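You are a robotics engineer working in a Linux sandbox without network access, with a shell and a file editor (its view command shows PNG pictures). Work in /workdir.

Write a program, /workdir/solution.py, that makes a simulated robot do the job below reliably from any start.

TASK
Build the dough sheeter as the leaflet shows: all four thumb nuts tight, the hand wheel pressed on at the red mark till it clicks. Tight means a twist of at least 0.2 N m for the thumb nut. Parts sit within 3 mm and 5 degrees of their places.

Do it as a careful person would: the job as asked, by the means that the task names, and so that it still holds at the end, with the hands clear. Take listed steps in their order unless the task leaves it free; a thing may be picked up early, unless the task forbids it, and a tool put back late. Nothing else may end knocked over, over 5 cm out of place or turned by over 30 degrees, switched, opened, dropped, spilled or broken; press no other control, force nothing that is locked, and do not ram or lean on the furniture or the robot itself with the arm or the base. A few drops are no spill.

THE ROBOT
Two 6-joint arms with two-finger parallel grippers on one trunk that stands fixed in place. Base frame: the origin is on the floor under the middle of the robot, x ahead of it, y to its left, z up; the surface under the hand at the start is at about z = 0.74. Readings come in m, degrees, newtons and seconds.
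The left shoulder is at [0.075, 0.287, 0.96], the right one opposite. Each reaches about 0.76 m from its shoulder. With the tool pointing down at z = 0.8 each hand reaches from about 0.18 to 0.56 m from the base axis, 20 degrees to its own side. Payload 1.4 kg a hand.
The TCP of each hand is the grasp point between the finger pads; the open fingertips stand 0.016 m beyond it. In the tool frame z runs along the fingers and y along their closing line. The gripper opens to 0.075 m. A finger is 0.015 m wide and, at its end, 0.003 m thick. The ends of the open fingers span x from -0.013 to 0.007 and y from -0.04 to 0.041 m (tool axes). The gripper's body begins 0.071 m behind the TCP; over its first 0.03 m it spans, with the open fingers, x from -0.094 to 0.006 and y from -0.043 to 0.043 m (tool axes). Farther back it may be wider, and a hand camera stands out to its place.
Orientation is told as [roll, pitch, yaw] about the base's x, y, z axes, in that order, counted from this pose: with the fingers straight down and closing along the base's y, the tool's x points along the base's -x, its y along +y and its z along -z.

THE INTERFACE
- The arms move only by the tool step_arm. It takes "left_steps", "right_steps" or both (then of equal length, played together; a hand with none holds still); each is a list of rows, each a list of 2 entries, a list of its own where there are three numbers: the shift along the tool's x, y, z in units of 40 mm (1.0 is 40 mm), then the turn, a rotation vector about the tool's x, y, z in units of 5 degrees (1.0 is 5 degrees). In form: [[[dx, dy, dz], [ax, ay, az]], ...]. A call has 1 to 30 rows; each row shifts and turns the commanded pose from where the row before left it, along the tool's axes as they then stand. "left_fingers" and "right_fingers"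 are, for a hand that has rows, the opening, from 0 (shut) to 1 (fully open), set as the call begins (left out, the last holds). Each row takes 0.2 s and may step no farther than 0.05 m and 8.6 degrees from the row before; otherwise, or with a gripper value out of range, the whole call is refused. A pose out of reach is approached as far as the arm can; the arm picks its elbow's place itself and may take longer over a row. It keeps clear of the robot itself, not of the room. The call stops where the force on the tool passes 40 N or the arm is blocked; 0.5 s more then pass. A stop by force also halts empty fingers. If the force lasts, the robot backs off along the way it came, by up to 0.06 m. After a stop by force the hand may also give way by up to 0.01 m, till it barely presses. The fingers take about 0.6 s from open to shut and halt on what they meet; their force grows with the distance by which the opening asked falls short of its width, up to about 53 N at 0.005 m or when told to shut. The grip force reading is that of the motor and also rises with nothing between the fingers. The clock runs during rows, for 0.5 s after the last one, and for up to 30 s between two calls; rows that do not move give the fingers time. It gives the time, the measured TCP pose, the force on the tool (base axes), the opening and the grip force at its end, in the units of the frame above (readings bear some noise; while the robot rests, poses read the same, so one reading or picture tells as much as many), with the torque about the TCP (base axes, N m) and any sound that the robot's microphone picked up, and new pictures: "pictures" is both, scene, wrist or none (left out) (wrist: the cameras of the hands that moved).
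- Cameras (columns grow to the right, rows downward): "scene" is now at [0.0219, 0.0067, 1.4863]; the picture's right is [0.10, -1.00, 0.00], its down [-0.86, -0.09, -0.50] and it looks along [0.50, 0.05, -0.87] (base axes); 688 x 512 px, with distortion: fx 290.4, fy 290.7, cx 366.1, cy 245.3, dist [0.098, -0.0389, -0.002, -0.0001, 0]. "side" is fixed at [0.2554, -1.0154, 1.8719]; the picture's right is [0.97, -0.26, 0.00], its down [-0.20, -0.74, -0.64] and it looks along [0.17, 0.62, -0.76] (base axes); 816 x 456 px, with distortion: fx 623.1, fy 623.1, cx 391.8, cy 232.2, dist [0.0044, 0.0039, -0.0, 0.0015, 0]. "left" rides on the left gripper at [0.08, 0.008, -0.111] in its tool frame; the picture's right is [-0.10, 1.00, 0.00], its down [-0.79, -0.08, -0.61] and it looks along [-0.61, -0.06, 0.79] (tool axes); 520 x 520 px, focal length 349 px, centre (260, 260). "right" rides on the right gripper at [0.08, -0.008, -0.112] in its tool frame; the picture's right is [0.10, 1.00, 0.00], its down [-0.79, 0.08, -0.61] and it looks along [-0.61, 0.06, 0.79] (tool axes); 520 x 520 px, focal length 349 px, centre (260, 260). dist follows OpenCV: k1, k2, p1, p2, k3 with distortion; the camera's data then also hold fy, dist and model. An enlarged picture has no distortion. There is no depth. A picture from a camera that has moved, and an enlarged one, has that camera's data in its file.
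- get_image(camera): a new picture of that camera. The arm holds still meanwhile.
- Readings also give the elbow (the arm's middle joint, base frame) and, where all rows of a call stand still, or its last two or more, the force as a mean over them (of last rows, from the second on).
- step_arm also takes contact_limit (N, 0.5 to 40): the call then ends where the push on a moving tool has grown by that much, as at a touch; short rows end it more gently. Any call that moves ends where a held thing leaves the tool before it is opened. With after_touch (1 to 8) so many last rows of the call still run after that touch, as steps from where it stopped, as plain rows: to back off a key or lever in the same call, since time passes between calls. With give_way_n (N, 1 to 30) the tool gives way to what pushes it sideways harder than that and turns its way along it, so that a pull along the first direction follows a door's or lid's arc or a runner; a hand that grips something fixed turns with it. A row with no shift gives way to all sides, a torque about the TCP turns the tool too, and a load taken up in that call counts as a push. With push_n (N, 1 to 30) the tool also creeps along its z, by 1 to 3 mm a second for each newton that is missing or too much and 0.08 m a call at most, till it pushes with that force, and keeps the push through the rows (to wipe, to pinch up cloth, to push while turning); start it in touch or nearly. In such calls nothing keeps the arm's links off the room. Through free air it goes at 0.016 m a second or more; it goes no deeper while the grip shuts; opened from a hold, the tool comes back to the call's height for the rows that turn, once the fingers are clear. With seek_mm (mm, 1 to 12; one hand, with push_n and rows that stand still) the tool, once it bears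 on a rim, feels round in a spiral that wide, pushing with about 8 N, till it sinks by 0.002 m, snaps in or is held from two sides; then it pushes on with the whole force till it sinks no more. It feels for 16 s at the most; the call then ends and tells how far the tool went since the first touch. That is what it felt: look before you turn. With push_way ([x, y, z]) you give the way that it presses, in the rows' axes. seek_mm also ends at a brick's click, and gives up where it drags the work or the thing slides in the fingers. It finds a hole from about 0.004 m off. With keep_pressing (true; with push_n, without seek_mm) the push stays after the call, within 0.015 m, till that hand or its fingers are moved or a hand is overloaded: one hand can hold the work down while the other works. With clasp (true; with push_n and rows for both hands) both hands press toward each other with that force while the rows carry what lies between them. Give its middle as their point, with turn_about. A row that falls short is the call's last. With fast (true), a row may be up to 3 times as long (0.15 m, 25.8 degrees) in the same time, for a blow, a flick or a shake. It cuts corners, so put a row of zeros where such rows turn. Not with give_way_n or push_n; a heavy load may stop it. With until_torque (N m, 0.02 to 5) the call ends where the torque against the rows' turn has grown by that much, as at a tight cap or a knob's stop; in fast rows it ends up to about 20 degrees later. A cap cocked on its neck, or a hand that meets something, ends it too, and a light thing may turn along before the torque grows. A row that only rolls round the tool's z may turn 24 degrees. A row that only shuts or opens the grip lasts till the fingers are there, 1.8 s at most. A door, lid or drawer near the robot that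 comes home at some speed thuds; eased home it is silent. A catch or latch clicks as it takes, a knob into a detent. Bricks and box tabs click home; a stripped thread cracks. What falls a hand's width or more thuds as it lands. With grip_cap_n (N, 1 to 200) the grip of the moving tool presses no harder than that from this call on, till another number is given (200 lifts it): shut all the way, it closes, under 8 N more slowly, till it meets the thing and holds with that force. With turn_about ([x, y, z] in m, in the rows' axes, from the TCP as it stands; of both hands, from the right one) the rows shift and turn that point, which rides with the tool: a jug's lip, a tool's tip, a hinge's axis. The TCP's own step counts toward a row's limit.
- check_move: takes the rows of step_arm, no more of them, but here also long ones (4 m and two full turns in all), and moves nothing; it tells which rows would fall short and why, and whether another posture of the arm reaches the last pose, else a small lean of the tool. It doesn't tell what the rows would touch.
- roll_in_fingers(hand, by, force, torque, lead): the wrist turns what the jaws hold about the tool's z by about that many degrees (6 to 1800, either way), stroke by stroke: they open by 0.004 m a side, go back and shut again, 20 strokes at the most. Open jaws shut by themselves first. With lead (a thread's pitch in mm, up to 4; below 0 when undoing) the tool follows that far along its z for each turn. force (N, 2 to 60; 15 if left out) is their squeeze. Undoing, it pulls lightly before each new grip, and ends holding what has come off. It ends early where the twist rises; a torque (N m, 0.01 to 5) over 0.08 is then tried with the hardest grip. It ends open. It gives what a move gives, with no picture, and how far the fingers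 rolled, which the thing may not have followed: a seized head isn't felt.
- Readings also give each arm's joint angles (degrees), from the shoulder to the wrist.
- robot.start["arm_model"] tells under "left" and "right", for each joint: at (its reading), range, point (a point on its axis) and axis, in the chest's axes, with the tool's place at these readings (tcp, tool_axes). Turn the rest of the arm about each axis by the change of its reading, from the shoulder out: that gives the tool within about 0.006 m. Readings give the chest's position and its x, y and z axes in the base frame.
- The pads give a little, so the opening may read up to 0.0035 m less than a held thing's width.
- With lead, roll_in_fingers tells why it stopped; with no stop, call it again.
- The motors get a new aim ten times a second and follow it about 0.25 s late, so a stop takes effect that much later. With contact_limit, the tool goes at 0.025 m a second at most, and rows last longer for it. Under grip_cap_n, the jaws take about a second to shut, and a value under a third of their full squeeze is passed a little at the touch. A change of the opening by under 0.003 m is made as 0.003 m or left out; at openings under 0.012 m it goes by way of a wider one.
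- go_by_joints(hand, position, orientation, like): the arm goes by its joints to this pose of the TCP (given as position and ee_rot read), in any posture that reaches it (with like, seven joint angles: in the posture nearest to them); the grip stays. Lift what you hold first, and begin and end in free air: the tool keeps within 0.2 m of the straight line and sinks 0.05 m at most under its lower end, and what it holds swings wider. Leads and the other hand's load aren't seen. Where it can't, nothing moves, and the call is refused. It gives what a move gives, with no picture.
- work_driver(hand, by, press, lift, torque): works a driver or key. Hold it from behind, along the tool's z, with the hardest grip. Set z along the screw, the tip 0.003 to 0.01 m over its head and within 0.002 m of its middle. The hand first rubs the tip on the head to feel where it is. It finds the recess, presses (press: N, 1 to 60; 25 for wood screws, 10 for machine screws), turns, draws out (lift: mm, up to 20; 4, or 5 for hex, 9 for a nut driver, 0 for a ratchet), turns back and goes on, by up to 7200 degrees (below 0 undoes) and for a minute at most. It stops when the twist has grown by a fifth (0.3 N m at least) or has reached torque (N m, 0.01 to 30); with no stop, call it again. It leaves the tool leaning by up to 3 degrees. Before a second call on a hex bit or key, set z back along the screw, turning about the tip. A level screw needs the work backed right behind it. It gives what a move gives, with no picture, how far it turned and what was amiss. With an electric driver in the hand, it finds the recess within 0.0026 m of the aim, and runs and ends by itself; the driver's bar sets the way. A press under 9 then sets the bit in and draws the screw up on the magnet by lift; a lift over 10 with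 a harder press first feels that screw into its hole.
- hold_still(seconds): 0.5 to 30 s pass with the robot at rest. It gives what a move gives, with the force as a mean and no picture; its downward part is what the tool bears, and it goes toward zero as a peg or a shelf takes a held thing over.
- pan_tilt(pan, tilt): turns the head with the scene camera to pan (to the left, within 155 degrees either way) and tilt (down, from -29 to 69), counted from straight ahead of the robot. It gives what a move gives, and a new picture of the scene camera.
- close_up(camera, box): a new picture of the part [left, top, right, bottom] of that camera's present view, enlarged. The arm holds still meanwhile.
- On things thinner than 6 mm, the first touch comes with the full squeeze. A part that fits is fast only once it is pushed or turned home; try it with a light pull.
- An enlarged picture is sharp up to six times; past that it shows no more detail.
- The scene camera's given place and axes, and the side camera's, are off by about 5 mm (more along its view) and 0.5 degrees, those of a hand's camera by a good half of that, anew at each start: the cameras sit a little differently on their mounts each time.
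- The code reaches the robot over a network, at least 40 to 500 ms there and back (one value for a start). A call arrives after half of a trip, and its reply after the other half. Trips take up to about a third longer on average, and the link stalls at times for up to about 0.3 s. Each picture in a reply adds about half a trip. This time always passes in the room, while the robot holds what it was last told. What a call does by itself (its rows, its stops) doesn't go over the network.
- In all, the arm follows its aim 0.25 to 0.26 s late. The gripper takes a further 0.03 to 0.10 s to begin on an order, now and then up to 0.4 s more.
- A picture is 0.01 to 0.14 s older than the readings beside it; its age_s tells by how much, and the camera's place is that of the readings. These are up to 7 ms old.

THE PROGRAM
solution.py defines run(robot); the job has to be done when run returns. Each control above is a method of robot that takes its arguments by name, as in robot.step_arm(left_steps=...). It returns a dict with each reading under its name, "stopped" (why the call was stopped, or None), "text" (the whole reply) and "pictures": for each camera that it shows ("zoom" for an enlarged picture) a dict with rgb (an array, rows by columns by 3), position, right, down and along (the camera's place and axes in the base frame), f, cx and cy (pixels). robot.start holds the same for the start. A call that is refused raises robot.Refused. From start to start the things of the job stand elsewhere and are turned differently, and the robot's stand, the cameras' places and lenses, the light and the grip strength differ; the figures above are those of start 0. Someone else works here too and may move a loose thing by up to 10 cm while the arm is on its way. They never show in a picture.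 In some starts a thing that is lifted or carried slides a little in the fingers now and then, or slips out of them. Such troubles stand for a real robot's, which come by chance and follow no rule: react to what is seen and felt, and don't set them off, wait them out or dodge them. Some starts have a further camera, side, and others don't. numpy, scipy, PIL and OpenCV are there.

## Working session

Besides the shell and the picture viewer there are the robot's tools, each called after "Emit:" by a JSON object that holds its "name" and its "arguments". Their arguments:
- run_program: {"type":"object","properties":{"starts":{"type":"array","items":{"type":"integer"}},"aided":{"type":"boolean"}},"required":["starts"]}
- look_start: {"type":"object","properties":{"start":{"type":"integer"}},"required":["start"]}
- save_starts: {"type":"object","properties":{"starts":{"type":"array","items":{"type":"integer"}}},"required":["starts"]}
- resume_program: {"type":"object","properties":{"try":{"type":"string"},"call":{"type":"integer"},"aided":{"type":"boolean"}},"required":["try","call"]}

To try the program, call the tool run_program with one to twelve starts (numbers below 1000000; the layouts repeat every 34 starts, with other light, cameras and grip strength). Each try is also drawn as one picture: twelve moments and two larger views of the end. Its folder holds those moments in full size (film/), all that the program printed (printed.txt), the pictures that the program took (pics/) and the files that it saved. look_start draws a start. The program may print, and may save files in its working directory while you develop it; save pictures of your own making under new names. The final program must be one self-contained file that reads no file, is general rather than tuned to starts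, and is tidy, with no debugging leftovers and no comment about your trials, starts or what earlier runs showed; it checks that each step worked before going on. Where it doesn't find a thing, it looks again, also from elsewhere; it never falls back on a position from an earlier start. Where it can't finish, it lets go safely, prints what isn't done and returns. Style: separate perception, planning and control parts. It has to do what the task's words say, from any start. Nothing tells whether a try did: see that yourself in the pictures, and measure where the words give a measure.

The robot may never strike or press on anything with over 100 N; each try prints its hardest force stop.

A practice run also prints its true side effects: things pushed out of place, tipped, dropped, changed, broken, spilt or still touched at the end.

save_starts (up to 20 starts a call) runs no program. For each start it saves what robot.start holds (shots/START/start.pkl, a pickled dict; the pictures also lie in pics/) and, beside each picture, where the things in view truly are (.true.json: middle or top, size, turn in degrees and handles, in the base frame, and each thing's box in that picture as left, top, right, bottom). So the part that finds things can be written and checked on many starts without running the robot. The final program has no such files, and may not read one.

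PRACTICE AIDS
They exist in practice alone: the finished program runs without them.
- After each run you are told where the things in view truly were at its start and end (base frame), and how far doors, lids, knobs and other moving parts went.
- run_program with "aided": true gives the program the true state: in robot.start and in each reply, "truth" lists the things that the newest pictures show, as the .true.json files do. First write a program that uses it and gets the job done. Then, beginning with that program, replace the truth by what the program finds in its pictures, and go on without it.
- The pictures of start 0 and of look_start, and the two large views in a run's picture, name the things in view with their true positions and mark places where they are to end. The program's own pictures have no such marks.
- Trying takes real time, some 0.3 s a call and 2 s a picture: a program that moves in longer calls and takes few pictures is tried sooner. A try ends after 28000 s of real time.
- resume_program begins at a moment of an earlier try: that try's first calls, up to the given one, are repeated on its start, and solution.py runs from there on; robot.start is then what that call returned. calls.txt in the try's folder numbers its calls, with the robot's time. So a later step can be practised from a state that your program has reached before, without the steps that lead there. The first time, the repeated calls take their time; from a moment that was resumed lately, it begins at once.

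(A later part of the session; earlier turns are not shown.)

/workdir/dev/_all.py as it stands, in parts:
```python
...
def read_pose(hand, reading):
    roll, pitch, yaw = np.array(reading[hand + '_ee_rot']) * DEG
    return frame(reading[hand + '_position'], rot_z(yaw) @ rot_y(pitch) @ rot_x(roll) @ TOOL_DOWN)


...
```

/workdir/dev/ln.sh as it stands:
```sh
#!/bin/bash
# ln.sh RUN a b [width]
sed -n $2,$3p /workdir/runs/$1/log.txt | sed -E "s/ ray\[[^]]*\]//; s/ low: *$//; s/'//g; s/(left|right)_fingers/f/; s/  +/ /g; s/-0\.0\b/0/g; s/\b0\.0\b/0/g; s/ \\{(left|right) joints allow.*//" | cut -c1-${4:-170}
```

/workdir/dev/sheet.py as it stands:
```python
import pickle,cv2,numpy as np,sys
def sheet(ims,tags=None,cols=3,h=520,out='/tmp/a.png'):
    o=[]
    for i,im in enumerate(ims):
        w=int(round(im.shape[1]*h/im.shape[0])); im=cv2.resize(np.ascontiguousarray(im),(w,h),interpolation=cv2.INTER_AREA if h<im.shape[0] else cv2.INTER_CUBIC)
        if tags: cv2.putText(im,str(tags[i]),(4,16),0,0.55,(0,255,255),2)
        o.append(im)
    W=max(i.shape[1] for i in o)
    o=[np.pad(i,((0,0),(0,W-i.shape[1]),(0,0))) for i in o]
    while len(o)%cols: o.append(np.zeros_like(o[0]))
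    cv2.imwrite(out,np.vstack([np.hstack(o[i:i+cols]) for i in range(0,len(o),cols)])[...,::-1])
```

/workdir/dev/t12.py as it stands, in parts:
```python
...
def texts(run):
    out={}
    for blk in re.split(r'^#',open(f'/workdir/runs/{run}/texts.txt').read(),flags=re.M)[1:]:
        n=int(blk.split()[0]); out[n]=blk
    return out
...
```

View /tmp/a.png

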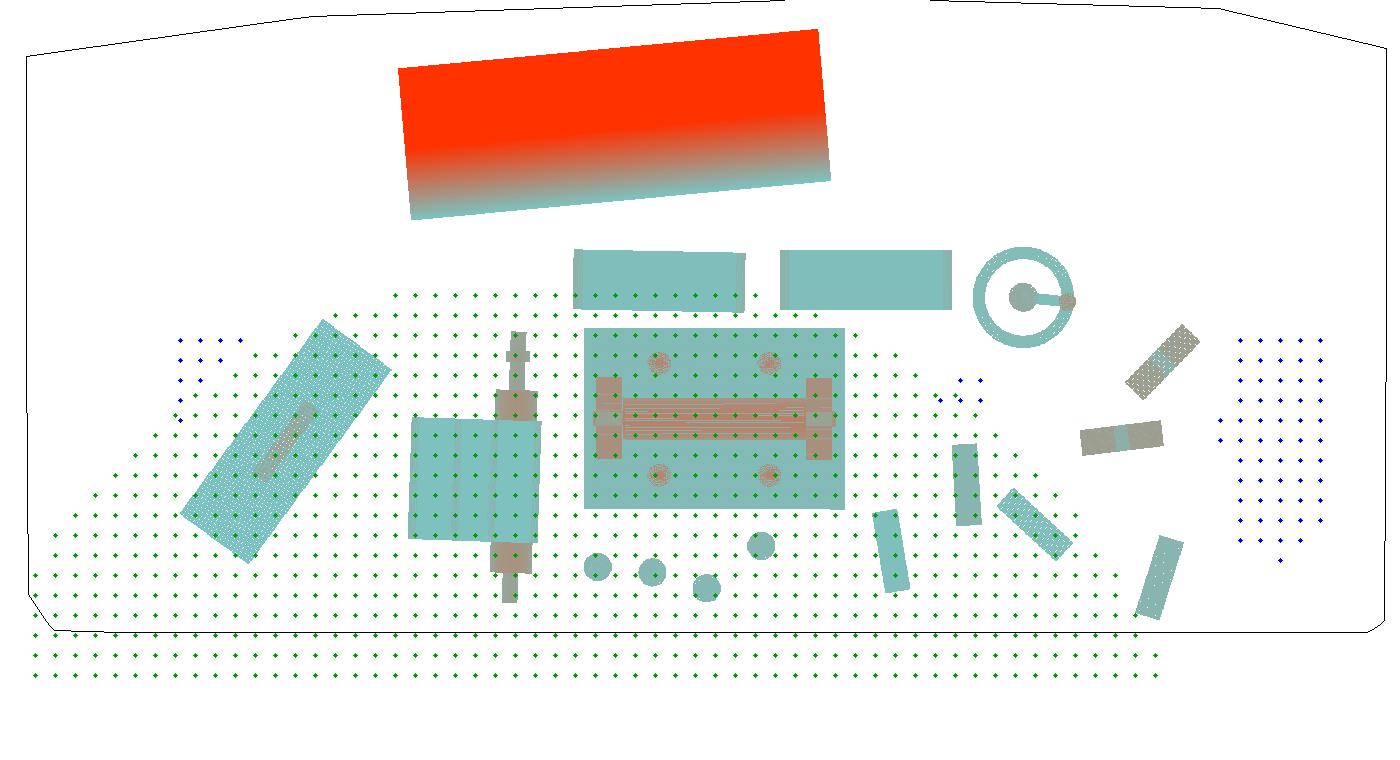

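```bash
cd /workdir; dev/ln.sh 031_start5 229 281 210; echo; dev/ln.sh 031_start5 317 356 210
```

```text
LOWER_ONTO left far dough board cost3.0 drop0 final1 grasp[3 -0 19][-0.42 0.00 -0.91]
 #161 316s(11) l n23 [567.9 192.8 832.3] [0.9 -24.6 -93.3] F [-1 -1 -0] T [-0.02 0.03 0.00] w57.0 g59 
 look49 l ok1 tool[-3.6 -0.2 -1.3][0 0.4 -0.6] grip0.66[-0.2 -1.0 1.3][-2.1 -0.1 0.8] EST-TRUE[4.0 0.9 -0.9] tilt6 B0.71 low: lea0.42 pla0.13
 #164 320s(4) l n4 [567.7 192.1 815.2] [-2.9 -24.5 -91.7] F [4 -0 0] T [0.02 0.01 -0.01] w57.0 g59 
 glide [5.0 0.6 -14.2][0.1 2.3 0.3] left [4.5 1.3 3.8][-0.1 -1.0 0.3]
 #165 321s(2) l n1 [572.0 194.1 818.4] [-2.2 -24.7 -91.6] F [1 -0 -2] T [0.01 0.00 -0.01] w57.0 g59 
 glide [4.5 1.3 3.8][-0.1 -1.0 0.3] left [0.2 -0.8 0.2][0.1 -0.3 -0.1]
 #166 322s(2) l n1 [576.3 192.0 822.7] [-0.2 -24.8 -92.6] F [1 0 -3] T [-0.04 -0.04 -0.01] w57.0 g59 
 glide [0.2 -0.8 0.2][0.1 -0.3 -0.1] left [-4.4 1.4 -5.0][0.3 1.6 0.1]
 look50 l ok0 tool[0 0 0][0 0 0] grip0.42[1.6 0.9 -2.4][1.6 -0.1 -0.6] EST-TRUE[17.4 -0.5 4.5] tilt6 B0.37 low: boa0.42 bas0.17 pla0.49 boa0.03 whe0.25 blo0.09 cla0.50 spa0.01 spa0.09 nut0.28 nut0.10
 #169 325s(3) l n1 [589.6 188.5 830.9] [5.3 -25.0 -94.8] F [-2 3 14] T [-0.10 -0.21 0.05] w57.0 g59 
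 glide [-5.8 -1.0 -6.6][0.3 -0.1 0.2] left [-19.3 2.7 -17.0][0.9 4.9 0.1]
 #170 327s(5) l n5 [563.0 192.7 811.9] [-2.3 -24.4 -91.5] F [2 2 12] T [-0.13 -0.16 0.01] w56.7 g59 
 glide [-19.3 2.7 -17.0][0.9 4.9 0.1] left [6.8 -1.6 4.8][-0.1 -1.9 0]
 #171 328s(2) l n1 [563.7 191.9 812.4] [-2.0 -24.2 -91.7] F [-0 2 10] T [-0.21 -0.18 -0.06] w56.7 g58 
 glide [6.8 -1.6 4.8][-0.1 -1.9 0] left [6.1 -0.8 4.2][-0.3 -1.6 0]
 look51 l ok1 tool[-2.3 1.7 -0.6][0 0.2 0.3] grip0.75[-1.2 -0.2 0.4][-0.5 -0.3 0.6] EST-TRUE[3.6 0.8 0.2] tilt5 B0.71 low: pla0.19
 #174 331s(4) l n1 [561.9 191.2 806.4] [-4.0 -23.8 -90.7] F [2 0 -2] T [-0.02 -0.01 0.01] w56.7 g59 
 glide [8.8 -1.3 4.7][0 -1.1 0.1] left [10.6 -0.6 11.4][-0.4 -2.9 -0.1]
 #175 333s(3) l n4 [580.7 189.9 825.1] [1.2 -24.2 -92.8] F [1 -1 -1] T [0.02 -0.02 0.00] w56.7 g59 
 glide [10.6 -0.6 11.4][-0.4 -2.9 -0.1] left [-8.0 0.8 -9.3][0.2 1.9 -0.2]
 #176 334s(2) l n1 [578.8 189.2 823.7] [1.8 -24.1 -93.1] F [-2 2 11] T [0.08 -0.05 -0.01] w56.7 g59 
 glide [-8.0 0.8 -9.3][0.2 1.9 -0.2] left [-6.4 1.6 -8.2][0.1 2.4 -0.1]
 look52 l ok0 tool[0 0 0][0 0 0] grip0.51[-0.3 0.2 0][0.3 -0.5 -0.3] EST-TRUE[18.7 -1.3 12.3] tilt5 B0.11 low: bas0.08 pla0.11 whe0.43 nut0.36 nut0.42
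 look53 l ok1 tool[-4.0 2.3 -1.1][0.1 0.3 -0.1] grip0.91[-0.1 0 0.1][0.2 0 -0.1] EST-TRUE[14.7 1.0 11.1] tilt5 B0.72 low: lea0.37 pla0.19
 #180 339s(4) l n1 [565.2 190.8 809.1] [-3.1 -23.6 -91.2] F [1 0 6] T [0.14 -0.06 0.01] w56.7 g59 
 glide [-2.8 -0.5 -7.1][0.6 1.5 0] left [10.2 -2.0 9.1][-0.1 -2.9 0]
 #181 341s(3) l n4 [575.9 188.6 814.9] [0.3 -23.4 -92.7] F [-0 0 0] T [0.02 0.02 -0.03] w56.7 g58 
 glide [10.2 -2.0 9.1][-0.1 -2.9 0] left [-0.6 0.3 2.1][-0.2 0.2 0.1]
 #182 342s(2) l n1 [573.2 189.9 812.0] [-1.2 -23.3 -92.1] F [3 -0 -1] T [0.01 0.02 0.00] w56.7 g59 
 glide [-0.6 0.3 2.1][-0.2 0.2 0.1] left [1.7 -1.0 5.3][-0.3 -1.0 0.1]
 #183 344s(3) l n4 [582.1 187.8 824.6] [2.5 -23.9 -93.5] F [-2 1 -1] T [-0.01 0.01 0.04] w56.7 g59 contact_limit=15 stopped in row 4 (left hand): the force on the tool changed by as much as was asked; the comma
 glide [1.7 -1.0 -5.4][-0.3 -1.0 0.1] left [-7.7 1.3 -19.5][0.4 2.4 0]
 look54 l ok1 tool[-2.9 -0.9 -1.5][0 0.3 0.1] grip0.86[0 0.1 0.1][0 -0.2 0] EST-TRUE[4.8 1.3 0.4] tilt8 B0.87 low: lea0.36
PECK_AROUND left 
 #185 346s(3) l n1 [582.9 188.1 827.8] [2.8 -23.9 -93.6] F [3 -0 -1] T [-0.02 0.02 0.02] w56.7 g59 
 glide [0 0 3.5][0 0 0] left [-0.8 -0.3 0.2][0 0.3 0]
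 #186 347s(2) l n1 [582.6 188.2 827.1] [2.7 -23.9 -93.6] F [-2 1 -1] T [-0.01 0.00 -0.02] w56.7 g59 
 glide [-0.8 -0.3 0.2][0 0.3 0] left [-0.6 -0.4 0.8][0 0.2 0]
 #187 349s(4) l n6 [573.9 192.7 819.9] [2.4 -23.9 -93.4] F [-4 0 -0] T [0.02 0.00 0.00] w56.7 g60 
 look55 l ok1 tool[-0.4 -1.8 -1.2][-0.1 0.1 0] grip0.84[0 0 0][0 0 0] EST-TRUE[0.3 2.2 -1.2] tilt9 B0.85
 #189 351s(2) l n1 [574.4 193.3 825.9] [2.2 -23.8 -93.3] F [-1 -0 -0] T [-0.02 -0.04 0.00] w56.7 g59 
 glide [0 0 10.0][0 0 0] left [-0.6 -0.6 3.8][-0.1 -0.1 0]
 look56 l ok1 tool[0.4 -0.6 0][0 -0.1 0] grip0.80[-0.8 0.1 0.4][0.8 0.1 -0.4] EST-TRUE[1.6 0.3 0] tilt8 B0.86 low: lea0.37 pla0.47 whe0.43
 #192 354s(3) l n1 [574.6 193.6 819.2] [0.6 -23.4 -92.9] F [2 -1 -1] T [0.03 0.00 0.03] w56.7 g59 
 glide [0.2 0.2 -9.0][0.4 1.4 -0.2] left [0.1 -0.2 -1.9][-0.1 0 0]
 #193 354s(2) l n1 [576.0 192.5 818.3] [1.2 -23.5 -93.2] F [-1 0 -1] T [0.03 0.02 0.00] w56.7 g59 
 glide [0.1 -0.2 -1.9][-0.1 0 0] left [-1.5 1.0 -1.3][0 0.5 0.1]
 #194 356s(2) l n1 [574.3 193.5 815.1] [0.1 -23.4 -92.8] F [3 0 -1] T [0.03 0.07 -0.01] w56.7 g59 
 glide [-1.5 1.0 -1.3][0 0.5 0.1] left [0.3 -0.1 2.4][-0.1 -0.5 0.1]
 look57 l ok1 tool[-2.0 0.4 -1.1][0.1 0.3 0] grip0.83[1.0 -0.5 -0.1][-1.2 -0.3 0.6] EST-TRUE[3.5 1.1 0] tilt6 B0.83
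SETBACK in lower_onto a pose is out of reach
WITHDRAW

LOWER_ONTO left far dough board cost4.0 drop1 final1 grasp[4 -0 19][-0.59 0.00 -0.81]
 #226 413s(9) l n24 [572.6 188.5 832.3] [4.1 -35.6 -95.1] F [-1 0 -1] T [0.05 0.01 0.01] w56.7 g59 
 look63 l ok1 tool[0.6 -2.5 -0.3][0 0 -0.1] grip0.81[0.2 0.4 -0.5][1.1 0.1 -0.7] EST-TRUE[2.3 0.9 0.8] tilt9 B0.84 low: whe0.46
 #229 416s(3) l n4 [571.4 192.7 814.3] [5.9 -35.6 -96.4] F [2 -1 -0] T [0.03 0.03 0.06] w56.7 g59 
 glide [-1.4 4.7 -16.9][-0.1 -1.2 0] left [-0.7 0.2 0.7][-0.1 0.2 0.2]
 #230 417s(2) l n1 [571.3 192.7 814.2] [5.9 -35.6 -96.4] F [-0 -0 -1] T [0.03 0.02 0.03] w56.7 g60 
 glide [-0.7 0.2 0.7][-0.1 0.2 0.2] left [-0.6 0.2 0.8][-0.1 0.2 0.2]
 #231 418s(1) l n1 [569.7 193.1 813.9] [5.6 -35.8 -95.7] F [1 1 -2] T [0.05 0.02 0.03] w56.7 g59 
 glide [-0.6 0.2 0.8][-0.1 0.2 0.2] left [0.9 -0.2 1.1][0.2 -0.1 -0.3]
 look64 l ok1 tool[0 -2.2 0.2][0 0 -0.2] grip0.78[-0.1 -0.1 0.3][-0.2 -0.1 0] EST-TRUE[2.2 1.3 0.8] tilt10 B0.77 low: lea0.49 whe0.37
 #234 421s(3) l n1 [571.3 194.3 816.7] [5.3 -35.7 -95.5] F [-3 0 -0] T [-0.01 -0.02 0.03] w56.7 g59 
 glide [1.0 2.2 1.2][0.3 0 -0.2] left [-0.4 0.9 -1.5][0.1 -0.2 -0.2]
 #235 422s(2) l n1 [570.4 195.7 814.7] [5.5 -35.5 -96.0] F [-3 0 -1] T [-0.02 0.00 -0.01] w56.7 g60 
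 glide [-0.4 0.9 -1.5][0.1 -0.2 -0.2] left [0.4 -0.6 0.5][-0.1 0 0.1]
 #236 423s(2) l n1 [570.6 194.9 815.3] [5.6 -35.5 -96.1] F [-1 -1 0] T [-0.01 -0.01 0.01] w56.7 g59 
 glide [0.4 -0.6 0.5][-0.1 0 0.1] left [0.2 0.2 -0.1][-0.1 0.1 0.2]
 look65 l ok1 tool[0.3 -0.5 0.2][0 0 0] grip0.78[0.3 0.2 -0.7][-0.3 0.2 0.4] EST-TRUE[2.2 1.4 0.7] tilt10 B0.86 low: whe0.44 blo0.44
 #239 426s(3) l n1 [571.8 195.3 814.9] [5.0 -35.9 -95.2] F [-2 -1 -0] T [0.00 -0.02 0.01] w56.7 g59 
 glide [-0.1 0.1 -0.8][-0.3 0.5 0.4] left [-1.1 -0.4 -0.2][0.1 0 -0.1]
 #240 427s(2) l n1 [568.7 195.2 813.0] [4.7 -35.9 -95.0] F [1 1 -1] T [0.03 0.01 0.03] w56.7 g59 
 glide [-1.1 -0.4 -0.2][0.1 0 -0.1] left [1.9 -0.3 1.8][0.1 -0.2 -0.2]
 #241 428s(2) l n1 [571.0 195.1 815.6] [5.1 -35.9 -95.6] F [-1 0 -1] T [0.00 0.01 -0.02] w56.7 g59 
 glide [1.9 -0.3 1.8][0.1 -0.2 -0.2] left [-0.3 -0.3 -0.9][0 0.1 0.2]
 look66 l ok1 tool[0.1 -0.2 0][0 0 0] grip0.78[0 -0.1 0.1][-0.1 0 0.1] EST-TRUE[2.5 0.5 0.7] tilt9 B0.86 low: whe0.38
 #244 431s(4) l n4 [570.9 193.7 809.8] [4.9 -36.0 -95.5] F [-1 -0 1] T [0.04 0.00 -0.01] w56.7 g58 contact_limit=15 
 glide [-0.3 0 -10.0][0.1 0.2 0.2] left [-0.2 1.4 -4.1][0.2 0 0.2]
 look67 l ok1 tool[0.4 0.1 0.5][0 -0.1 0] grip0.81[-0.2 -0.3 0.7][-0.1 -0.2 0] EST-TRUE[2.5 -0.3 -0.2] tilt9 B0.83 low: lea0.49
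PECK_AROUND left 
 #246 432s(3) l n1 [571.4 193.7 810.3] [4.9 -36.0 -95.4] F [2 -1 2] T [0.04 -0.01 -0.02] w56.7 g58 
 glide [0 0 3.5][0 0 0] left [-0.5 0 3.1][0 0 -0.1]
 #247 434s(2) l n1 [571.1 193.6 810.6] [4.8 -36.0 -95.4] F [1 0 -2] T [0.02 0.00 0.01] w56.7 g60 
 glide [-0.5 0 3.1][0 0 -0.1] left [-0.1 0 2.8][0 -0.1 0]
 #248 436s(3) l n6 [570.5 194.8 804.9] [5.2 -36.0 -95.6] F [1 -0 -0] T [-0.03 0.05 0.03] w56.7 g59 
 look68 l ok1 tool[0.1 -0.5 0.2][0 0 -0.1] grip0.79[0 -0.1 0][-0.1 0 0.1] EST-TRUE[2.2 0.5 0.1] tilt10 B0.84 low: whe0.47 spa0.22
 MOVED dough board [567 187 803] -> [569 187 801] yaw -91.0 -91.0 tilt 0
 #250 438s(3) l n1 [570.6 194.4 805.0] [5.2 -36.1 -95.6] F [0 0 1] T [-0.01 0.01 -0.04] w64.8 g0 f=65.2 
 #251 440s(2) l n7 [571.2 194.9 853.3] [5.1 -36.1 -95.5] F [3 -1 -0] T [0.01 0.02 0.03] w64.8 g0 
 glide [0 0 50.0][0 0 0] left [0.7 -0.5 1.8][0 -0.1 0]
 look69 l ok1 tool[0.2 0.2 -0.8][0.1 0 0] EST-TRUE[1.5 1.5 0] last0.94 B0.89
CHECKPOINT 4 call 252
```

```bash
cd /workdir; python3 - <<'EOF'
import re
T=open('runs/031_start5/texts.txt').read().split('\n#')
for t in T:
    n=int(t.lstrip('#').split()[0])
    if 161<=n<=194 or 226<=n<=231:
        print(n,re.search(r'left_joint angles: (\[.*?\])',t).group(1),re.search(r'time_s: ([\d.]+)',t).group(1), t.split('\n')[0][:150] if 'time_s' not in t.split('\n')[0] else '')
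EOF
```

```text
161 [8.7, 63.4, 0.0, 40.9, 72.2, 65.6, -83.7] 316.1 
164 [8.7, 72.6, 0.0, 26.8, 80.7, 65.4, -83.7] 319.6 
165 [8.4, 73.7, 0.0, 23.8, 81.9, 65.2, -83.6] 320.7 
166 [8.6, 70.7, 0.0, 28.8, 78.0, 65.3, -83.5] 321.8 
169 [8.8, 65.8, 0.0, 36.9, 69.5, 65.6, -83.1] 325.4 
170 [8.8, 67.2, 0.0, 38.2, 73.9, 65.5, -83.0] 327.3 
171 [8.9, 67.1, 0.0, 38.3, 73.6, 65.8, -83.0] 328.3 
174 [9.1, 70.6, 0.0, 32.6, 77.4, 65.9, -82.6] 330.9 
175 [9.0, 69.7, 0.0, 30.1, 76.0, 66.2, -82.6] 332.6 
176 [9.1, 67.4, 0.0, 35.1, 72.9, 66.3, -82.6] 333.6 
180 [9.2, 70.5, 0.0, 32.1, 77.2, 66.2, -82.6] 339.4 
181 [9.4, 69.3, 0.0, 33.3, 74.2, 66.8, -82.6] 341.0 
182 [9.3, 71.3, 0.0, 29.9, 77.0, 66.8, -82.6] 342.1 
183 [9.3, 67.8, 0.0, 34.1, 72.8, 66.5, -82.6] 343.8 
185 [9.3, 67.6, 0.0, 33.8, 73.1, 66.6, -82.6] 345.8 
186 [9.3, 67.6, 0.0, 33.9, 73.0, 66.6, -82.6] 347.0 
187 [8.9, 63.6, 0.0, 43.4, 67.9, 66.5, -82.9] 349.0 
189 [8.8, 64.1, 0.0, 41.0, 70.1, 66.5, -83.0] 350.8 
192 [8.9, 67.6, 0.0, 35.5, 73.7, 66.8, -83.2] 353.5 
193 [9.0, 67.1, 0.0, 36.7, 72.3, 66.8, -83.2] 354.5 
194 [8.9, 68.7, 0.0, 34.4, 74.2, 66.8, -83.3] 355.5 
226 [5.6, 60.7, 0.0, 48.2, 65.6, 54.5, -86.4] 413.3 
229 [5.2, 59.4, 0.0, 55.0, 59.2, 54.4, -87.3] 416.3 
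230 [5.2, 59.4, 0.0, 55.0, 59.2, 54.4, -87.3] 417.3 
231 [5.1, 58.9, 0.0, 56.1, 58.6, 54.4, -86.8] 418.3 
```

```bash
cd /workdir; cat > solution.py <<'EOF'
import sys
sys.path.insert(0,'/workdir/dev')
from core import *
def run(robot):
    def show(tag,r): print(tag,r['time_s'],r['left_position'],r['left_ee_rot'],r['left_joint angles'][1:5],r['left_wrist_force'])
    show('start',robot.start)
    for k in range(8): show('hold',robot.hold_still(seconds=0.5))
    r=robot.hold_still(seconds=0.5)
    for d in ((-.006,0,0),(0,0,-.005),(.006,0,0),(0,0,.005)):
        R=read_pose('left',r)[:3,:3]
        show('move%s'%(d,),robot.step_arm(left_steps=[[(np.array(d)@R/.04).tolist(),[0,0,0]]]))
        for k in range(4): r=robot.hold_still(seconds=0.5); show('hold',r)
EOF
```

```text
(no output)
```

Emit:
{"name": "resume_program", "arguments": {"try": "031_start5", "call": 164}}

```text
start 5: the program ran to its end; ended at 357 s after 29 calls; force stops 0; side effects: sh table1 is still touched; sh idler is still touched; picture: runs/032_start5/film.png
truly, at the start (base frame, m): sheeter base middle [0.512, 0.187, 0.804], turned -91.0 degrees; bearing block middle [0.351, -0.066, 0.758], turned -13.0 degrees; bearing block middle [0.385, -0.302, 0.758], turned -124.0 degrees; bearing block middle [0.391, -0.186, 0.758], turned -101.0 degrees; bearing block middle [0.375, -0.235, 0.758], turned -88.0 degrees; gap spacer middle [0.518, -0.179, 0.744], turned -135.0 degrees; clamp bar middle [0.485, -0.086, 0.748], turned 81.0 degrees; dough board middle [0.65, 0.235, 0.749], turned -90.0 degrees; gap spacer middle [0.758, -0.133, 0.744], turned 9.0 degrees; clamp bar middle [0.498, -0.014, 0.748], turned -78.0 degrees; dough board middle [0.656, 0.029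, 0.749], turned -85.0 degrees; plain roller middle [0.508, 0.456, 0.766], turned -91.0 degrees; drive roller middle [0.522, 0.378, 0.766], turned -91.0 degrees; roller guard middle [0.537, 0.634, 0.754], turned 15.0 degrees; thumb nut middle [0.36, 0.273, 0.747], turned -5.0 degrees; thumb nut middle [0.379, 0.218, 0.747], turned 22.0 degrees
truly, at the end (base frame, m): sheeter base middle [0.512, 0.187, 0.804], turned -91.0 degrees; bearing block middle [0.514, 0.293, 0.77], turned 89.0 degrees; bearing block middle [0.385, -0.302, 0.758], turned -124.0 degrees; bearing block middle [0.51, 0.082, 0.77], turned -91.0 degrees; bearing block middle [0.375, -0.235, 0.758], turned -88.0 degrees; gap spacer middle [0.518, -0.179, 0.744], turned -135.0 degrees; clamp bar middle [0.485, -0.086, 0.748], turned 81.0 degrees; dough board middle [0.65, 0.235, 0.749], turned -90.0 degrees; gap spacer middle [0.758, -0.133, 0.744], turned 9.0 degrees; clamp bar middle [0.498, -0.014, 0.748], turned -78.0 degrees; dough board middle [0.552, 0.188, 0.809], turned -91.0 degrees; plain roller middle [0.511, 0.188, 0.78], turned 179.0 degrees; drive roller middle [0.522, 0.378, 0.766], turned -91.0 degrees; roller guard middle [0.537, 0.634, 0.754], turned 15.0 degrees; thumb nut middle [0.36, 0.273, 0.747], turned -5.0 degrees; thumb nut middle [0.379, 0.218, 0.747], turned 22.0 degrees
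24.8 [0.5742, 0.1913, 0.8185] [-1.1, -24.7, -92.5] [72.1, 0.0, 26.9, 79.3] [3.0, -0.1, 2.3]
hold 326.1 [0.5742, 0.1913, 0.8185] [-1.1, -24.7, -92.5] [72.1, 0.0, 26.9, 79.3] [2.6, -0.4, 2.3]
hold 327.5 [0.5742, 0.1913, 0.8185] [-1.1, -24.7, -92.5] [72.1, 0.0, 26.9, 79.3] [1.7, -0.6, 1.3]
hold 328.8 [0.5742, 0.1913, 0.8185] [-1.1, -24.7, -92.5] [72.1, 0.0, 26.9, 79.3] [2.5, -0.7, 1.8]
hold 330.1 [0.5741, 0.1913, 0.8185] [-1.1, -24.7, -92.5] [72.1, 0.0, 26.9, 79.3] [2.3, 0.2, 1.1]
move(-0.006, 0, 0) 332.6 [0.5913, 0.1879, 0.8374] [6.0, -26.0, -95.5] [65.6, 0.0, 36.0, 70.3] [3.3, 0.9, 15.7]
hold 333.9 [0.572, 0.19, 0.8207] [0.2, -25.7, -93.1] [67.0, 0.0, 36.7, 73.4] [-3.1, 0.0, -1.4]
hold 335.2 [0.5677, 0.1916, 0.8204] [-1.0, -25.1, -92.6] [67.1, 0.0, 36.5, 74.6] [-3.5, 1.2, -1.7]
hold 336.5 [0.5677, 0.1915, 0.8204] [-1.0, -25.1, -92.6] [67.1, 0.0, 36.5, 74.6] [-3.3, 1.0, -0.6]
hold 337.8 [0.5678, 0.1915, 0.8204] [-1.0, -25.1, -92.6] [67.1, 0.0, 36.4, 74.6] [-4.2, -0.1, -0.6]
move(0, 0, -0.005) 338.8 [0.5664, 0.1908, 0.816] [-1.3, -25.1, -92.3] [67.0, 0.0, 37.6, 73.8] [0.3, -1.0, -0.6]
hold 340.1 [0.5661, 0.1906, 0.8153] [-1.4, -25.1, -92.3] [67.1, 0.0, 37.6, 73.8] [-1.8, 0.3, -0.1]
hold 341.4 [0.5661, 0.1906, 0.8153] [-1.4, -25.1, -92.3] [67.1, 0.0, 37.6, 73.8] [-2.4, 0.9, -1.1]
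hold 342.7 [0.5661, 0.1905, 0.8152] [-1.4, -25.1, -92.2] [67.1, 0.0, 37.6, 73.8] [-1.3, 0.2, 0.1]
hold 344.1 [0.566, 0.1905, 0.8151] [-1.4, -25.1, -92.2] [67.1, 0.0, 37.6, 73.8] [-1.5, -0.3, -0.2]
move(0.006, 0, 0) 345.1 [0.5665, 0.1912, 0.8088] [-3.3, -24.9, -91.3] [72.0, 0.0, 29.4, 78.9] [3.3, -0.8, -1.6]
hold 346.3 [0.5747, 0.1893, 0.8149] [-0.8, -25.2, -92.4] [71.3, 0.0, 29.4, 77.2] [3.8, -0.2, 2.6]
hold 347.6 [0.5747, 0.1893, 0.8149] [-0.8, -25.2, -92.4] [71.3, 0.0, 29.5, 77.2] [1.7, -0.5, 2.7]
hold 349.0 [0.5747, 0.1893, 0.8149] [-0.8, -25.2, -92.4] [71.3, 0.0, 29.5, 77.2] [1.7, 0.0, 2.9]
hold 350.2 [0.5746, 0.1893, 0.8149] [-0.9, -25.2, -92.4] [71.3, 0.0, 29.5, 77.2] [2.2, 0.4, 2.0]
move(0, 0, 0.005) 351.2 [0.5692, 0.1904, 0.8144] [-2.5, -25.0, -91.7] [72.1, 0.0, 27.8, 79.5] [3.1, 0.0, -0.2]
hold 352.6 [0.5726, 0.1898, 0.8172] [-1.5, -25.1, -92.1] [71.7, 0.0, 28.1, 78.7] [3.6, -0.5, 1.4]
hold 353.9 [0.5726, 0.1898, 0.8172] [-1.5, -25.1, -92.1] [71.7, 0.0, 28.1, 78.7] [3.2, -1.7, 0.2]
hold 355.2 [0.5725, 0.1898, 0.8172] [-1.5, -25.1, -92.1] [71.7, 0.0, 28.1, 78.7] [2.9, -0.3, -1.0]
hold 356.5 [0.5725, 0.1898, 0.8172] [-1.5, -25.1, -92.1] [71.7, 0.0, 28.2, 78.7] [1.6, -0.3, 0.1]
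```

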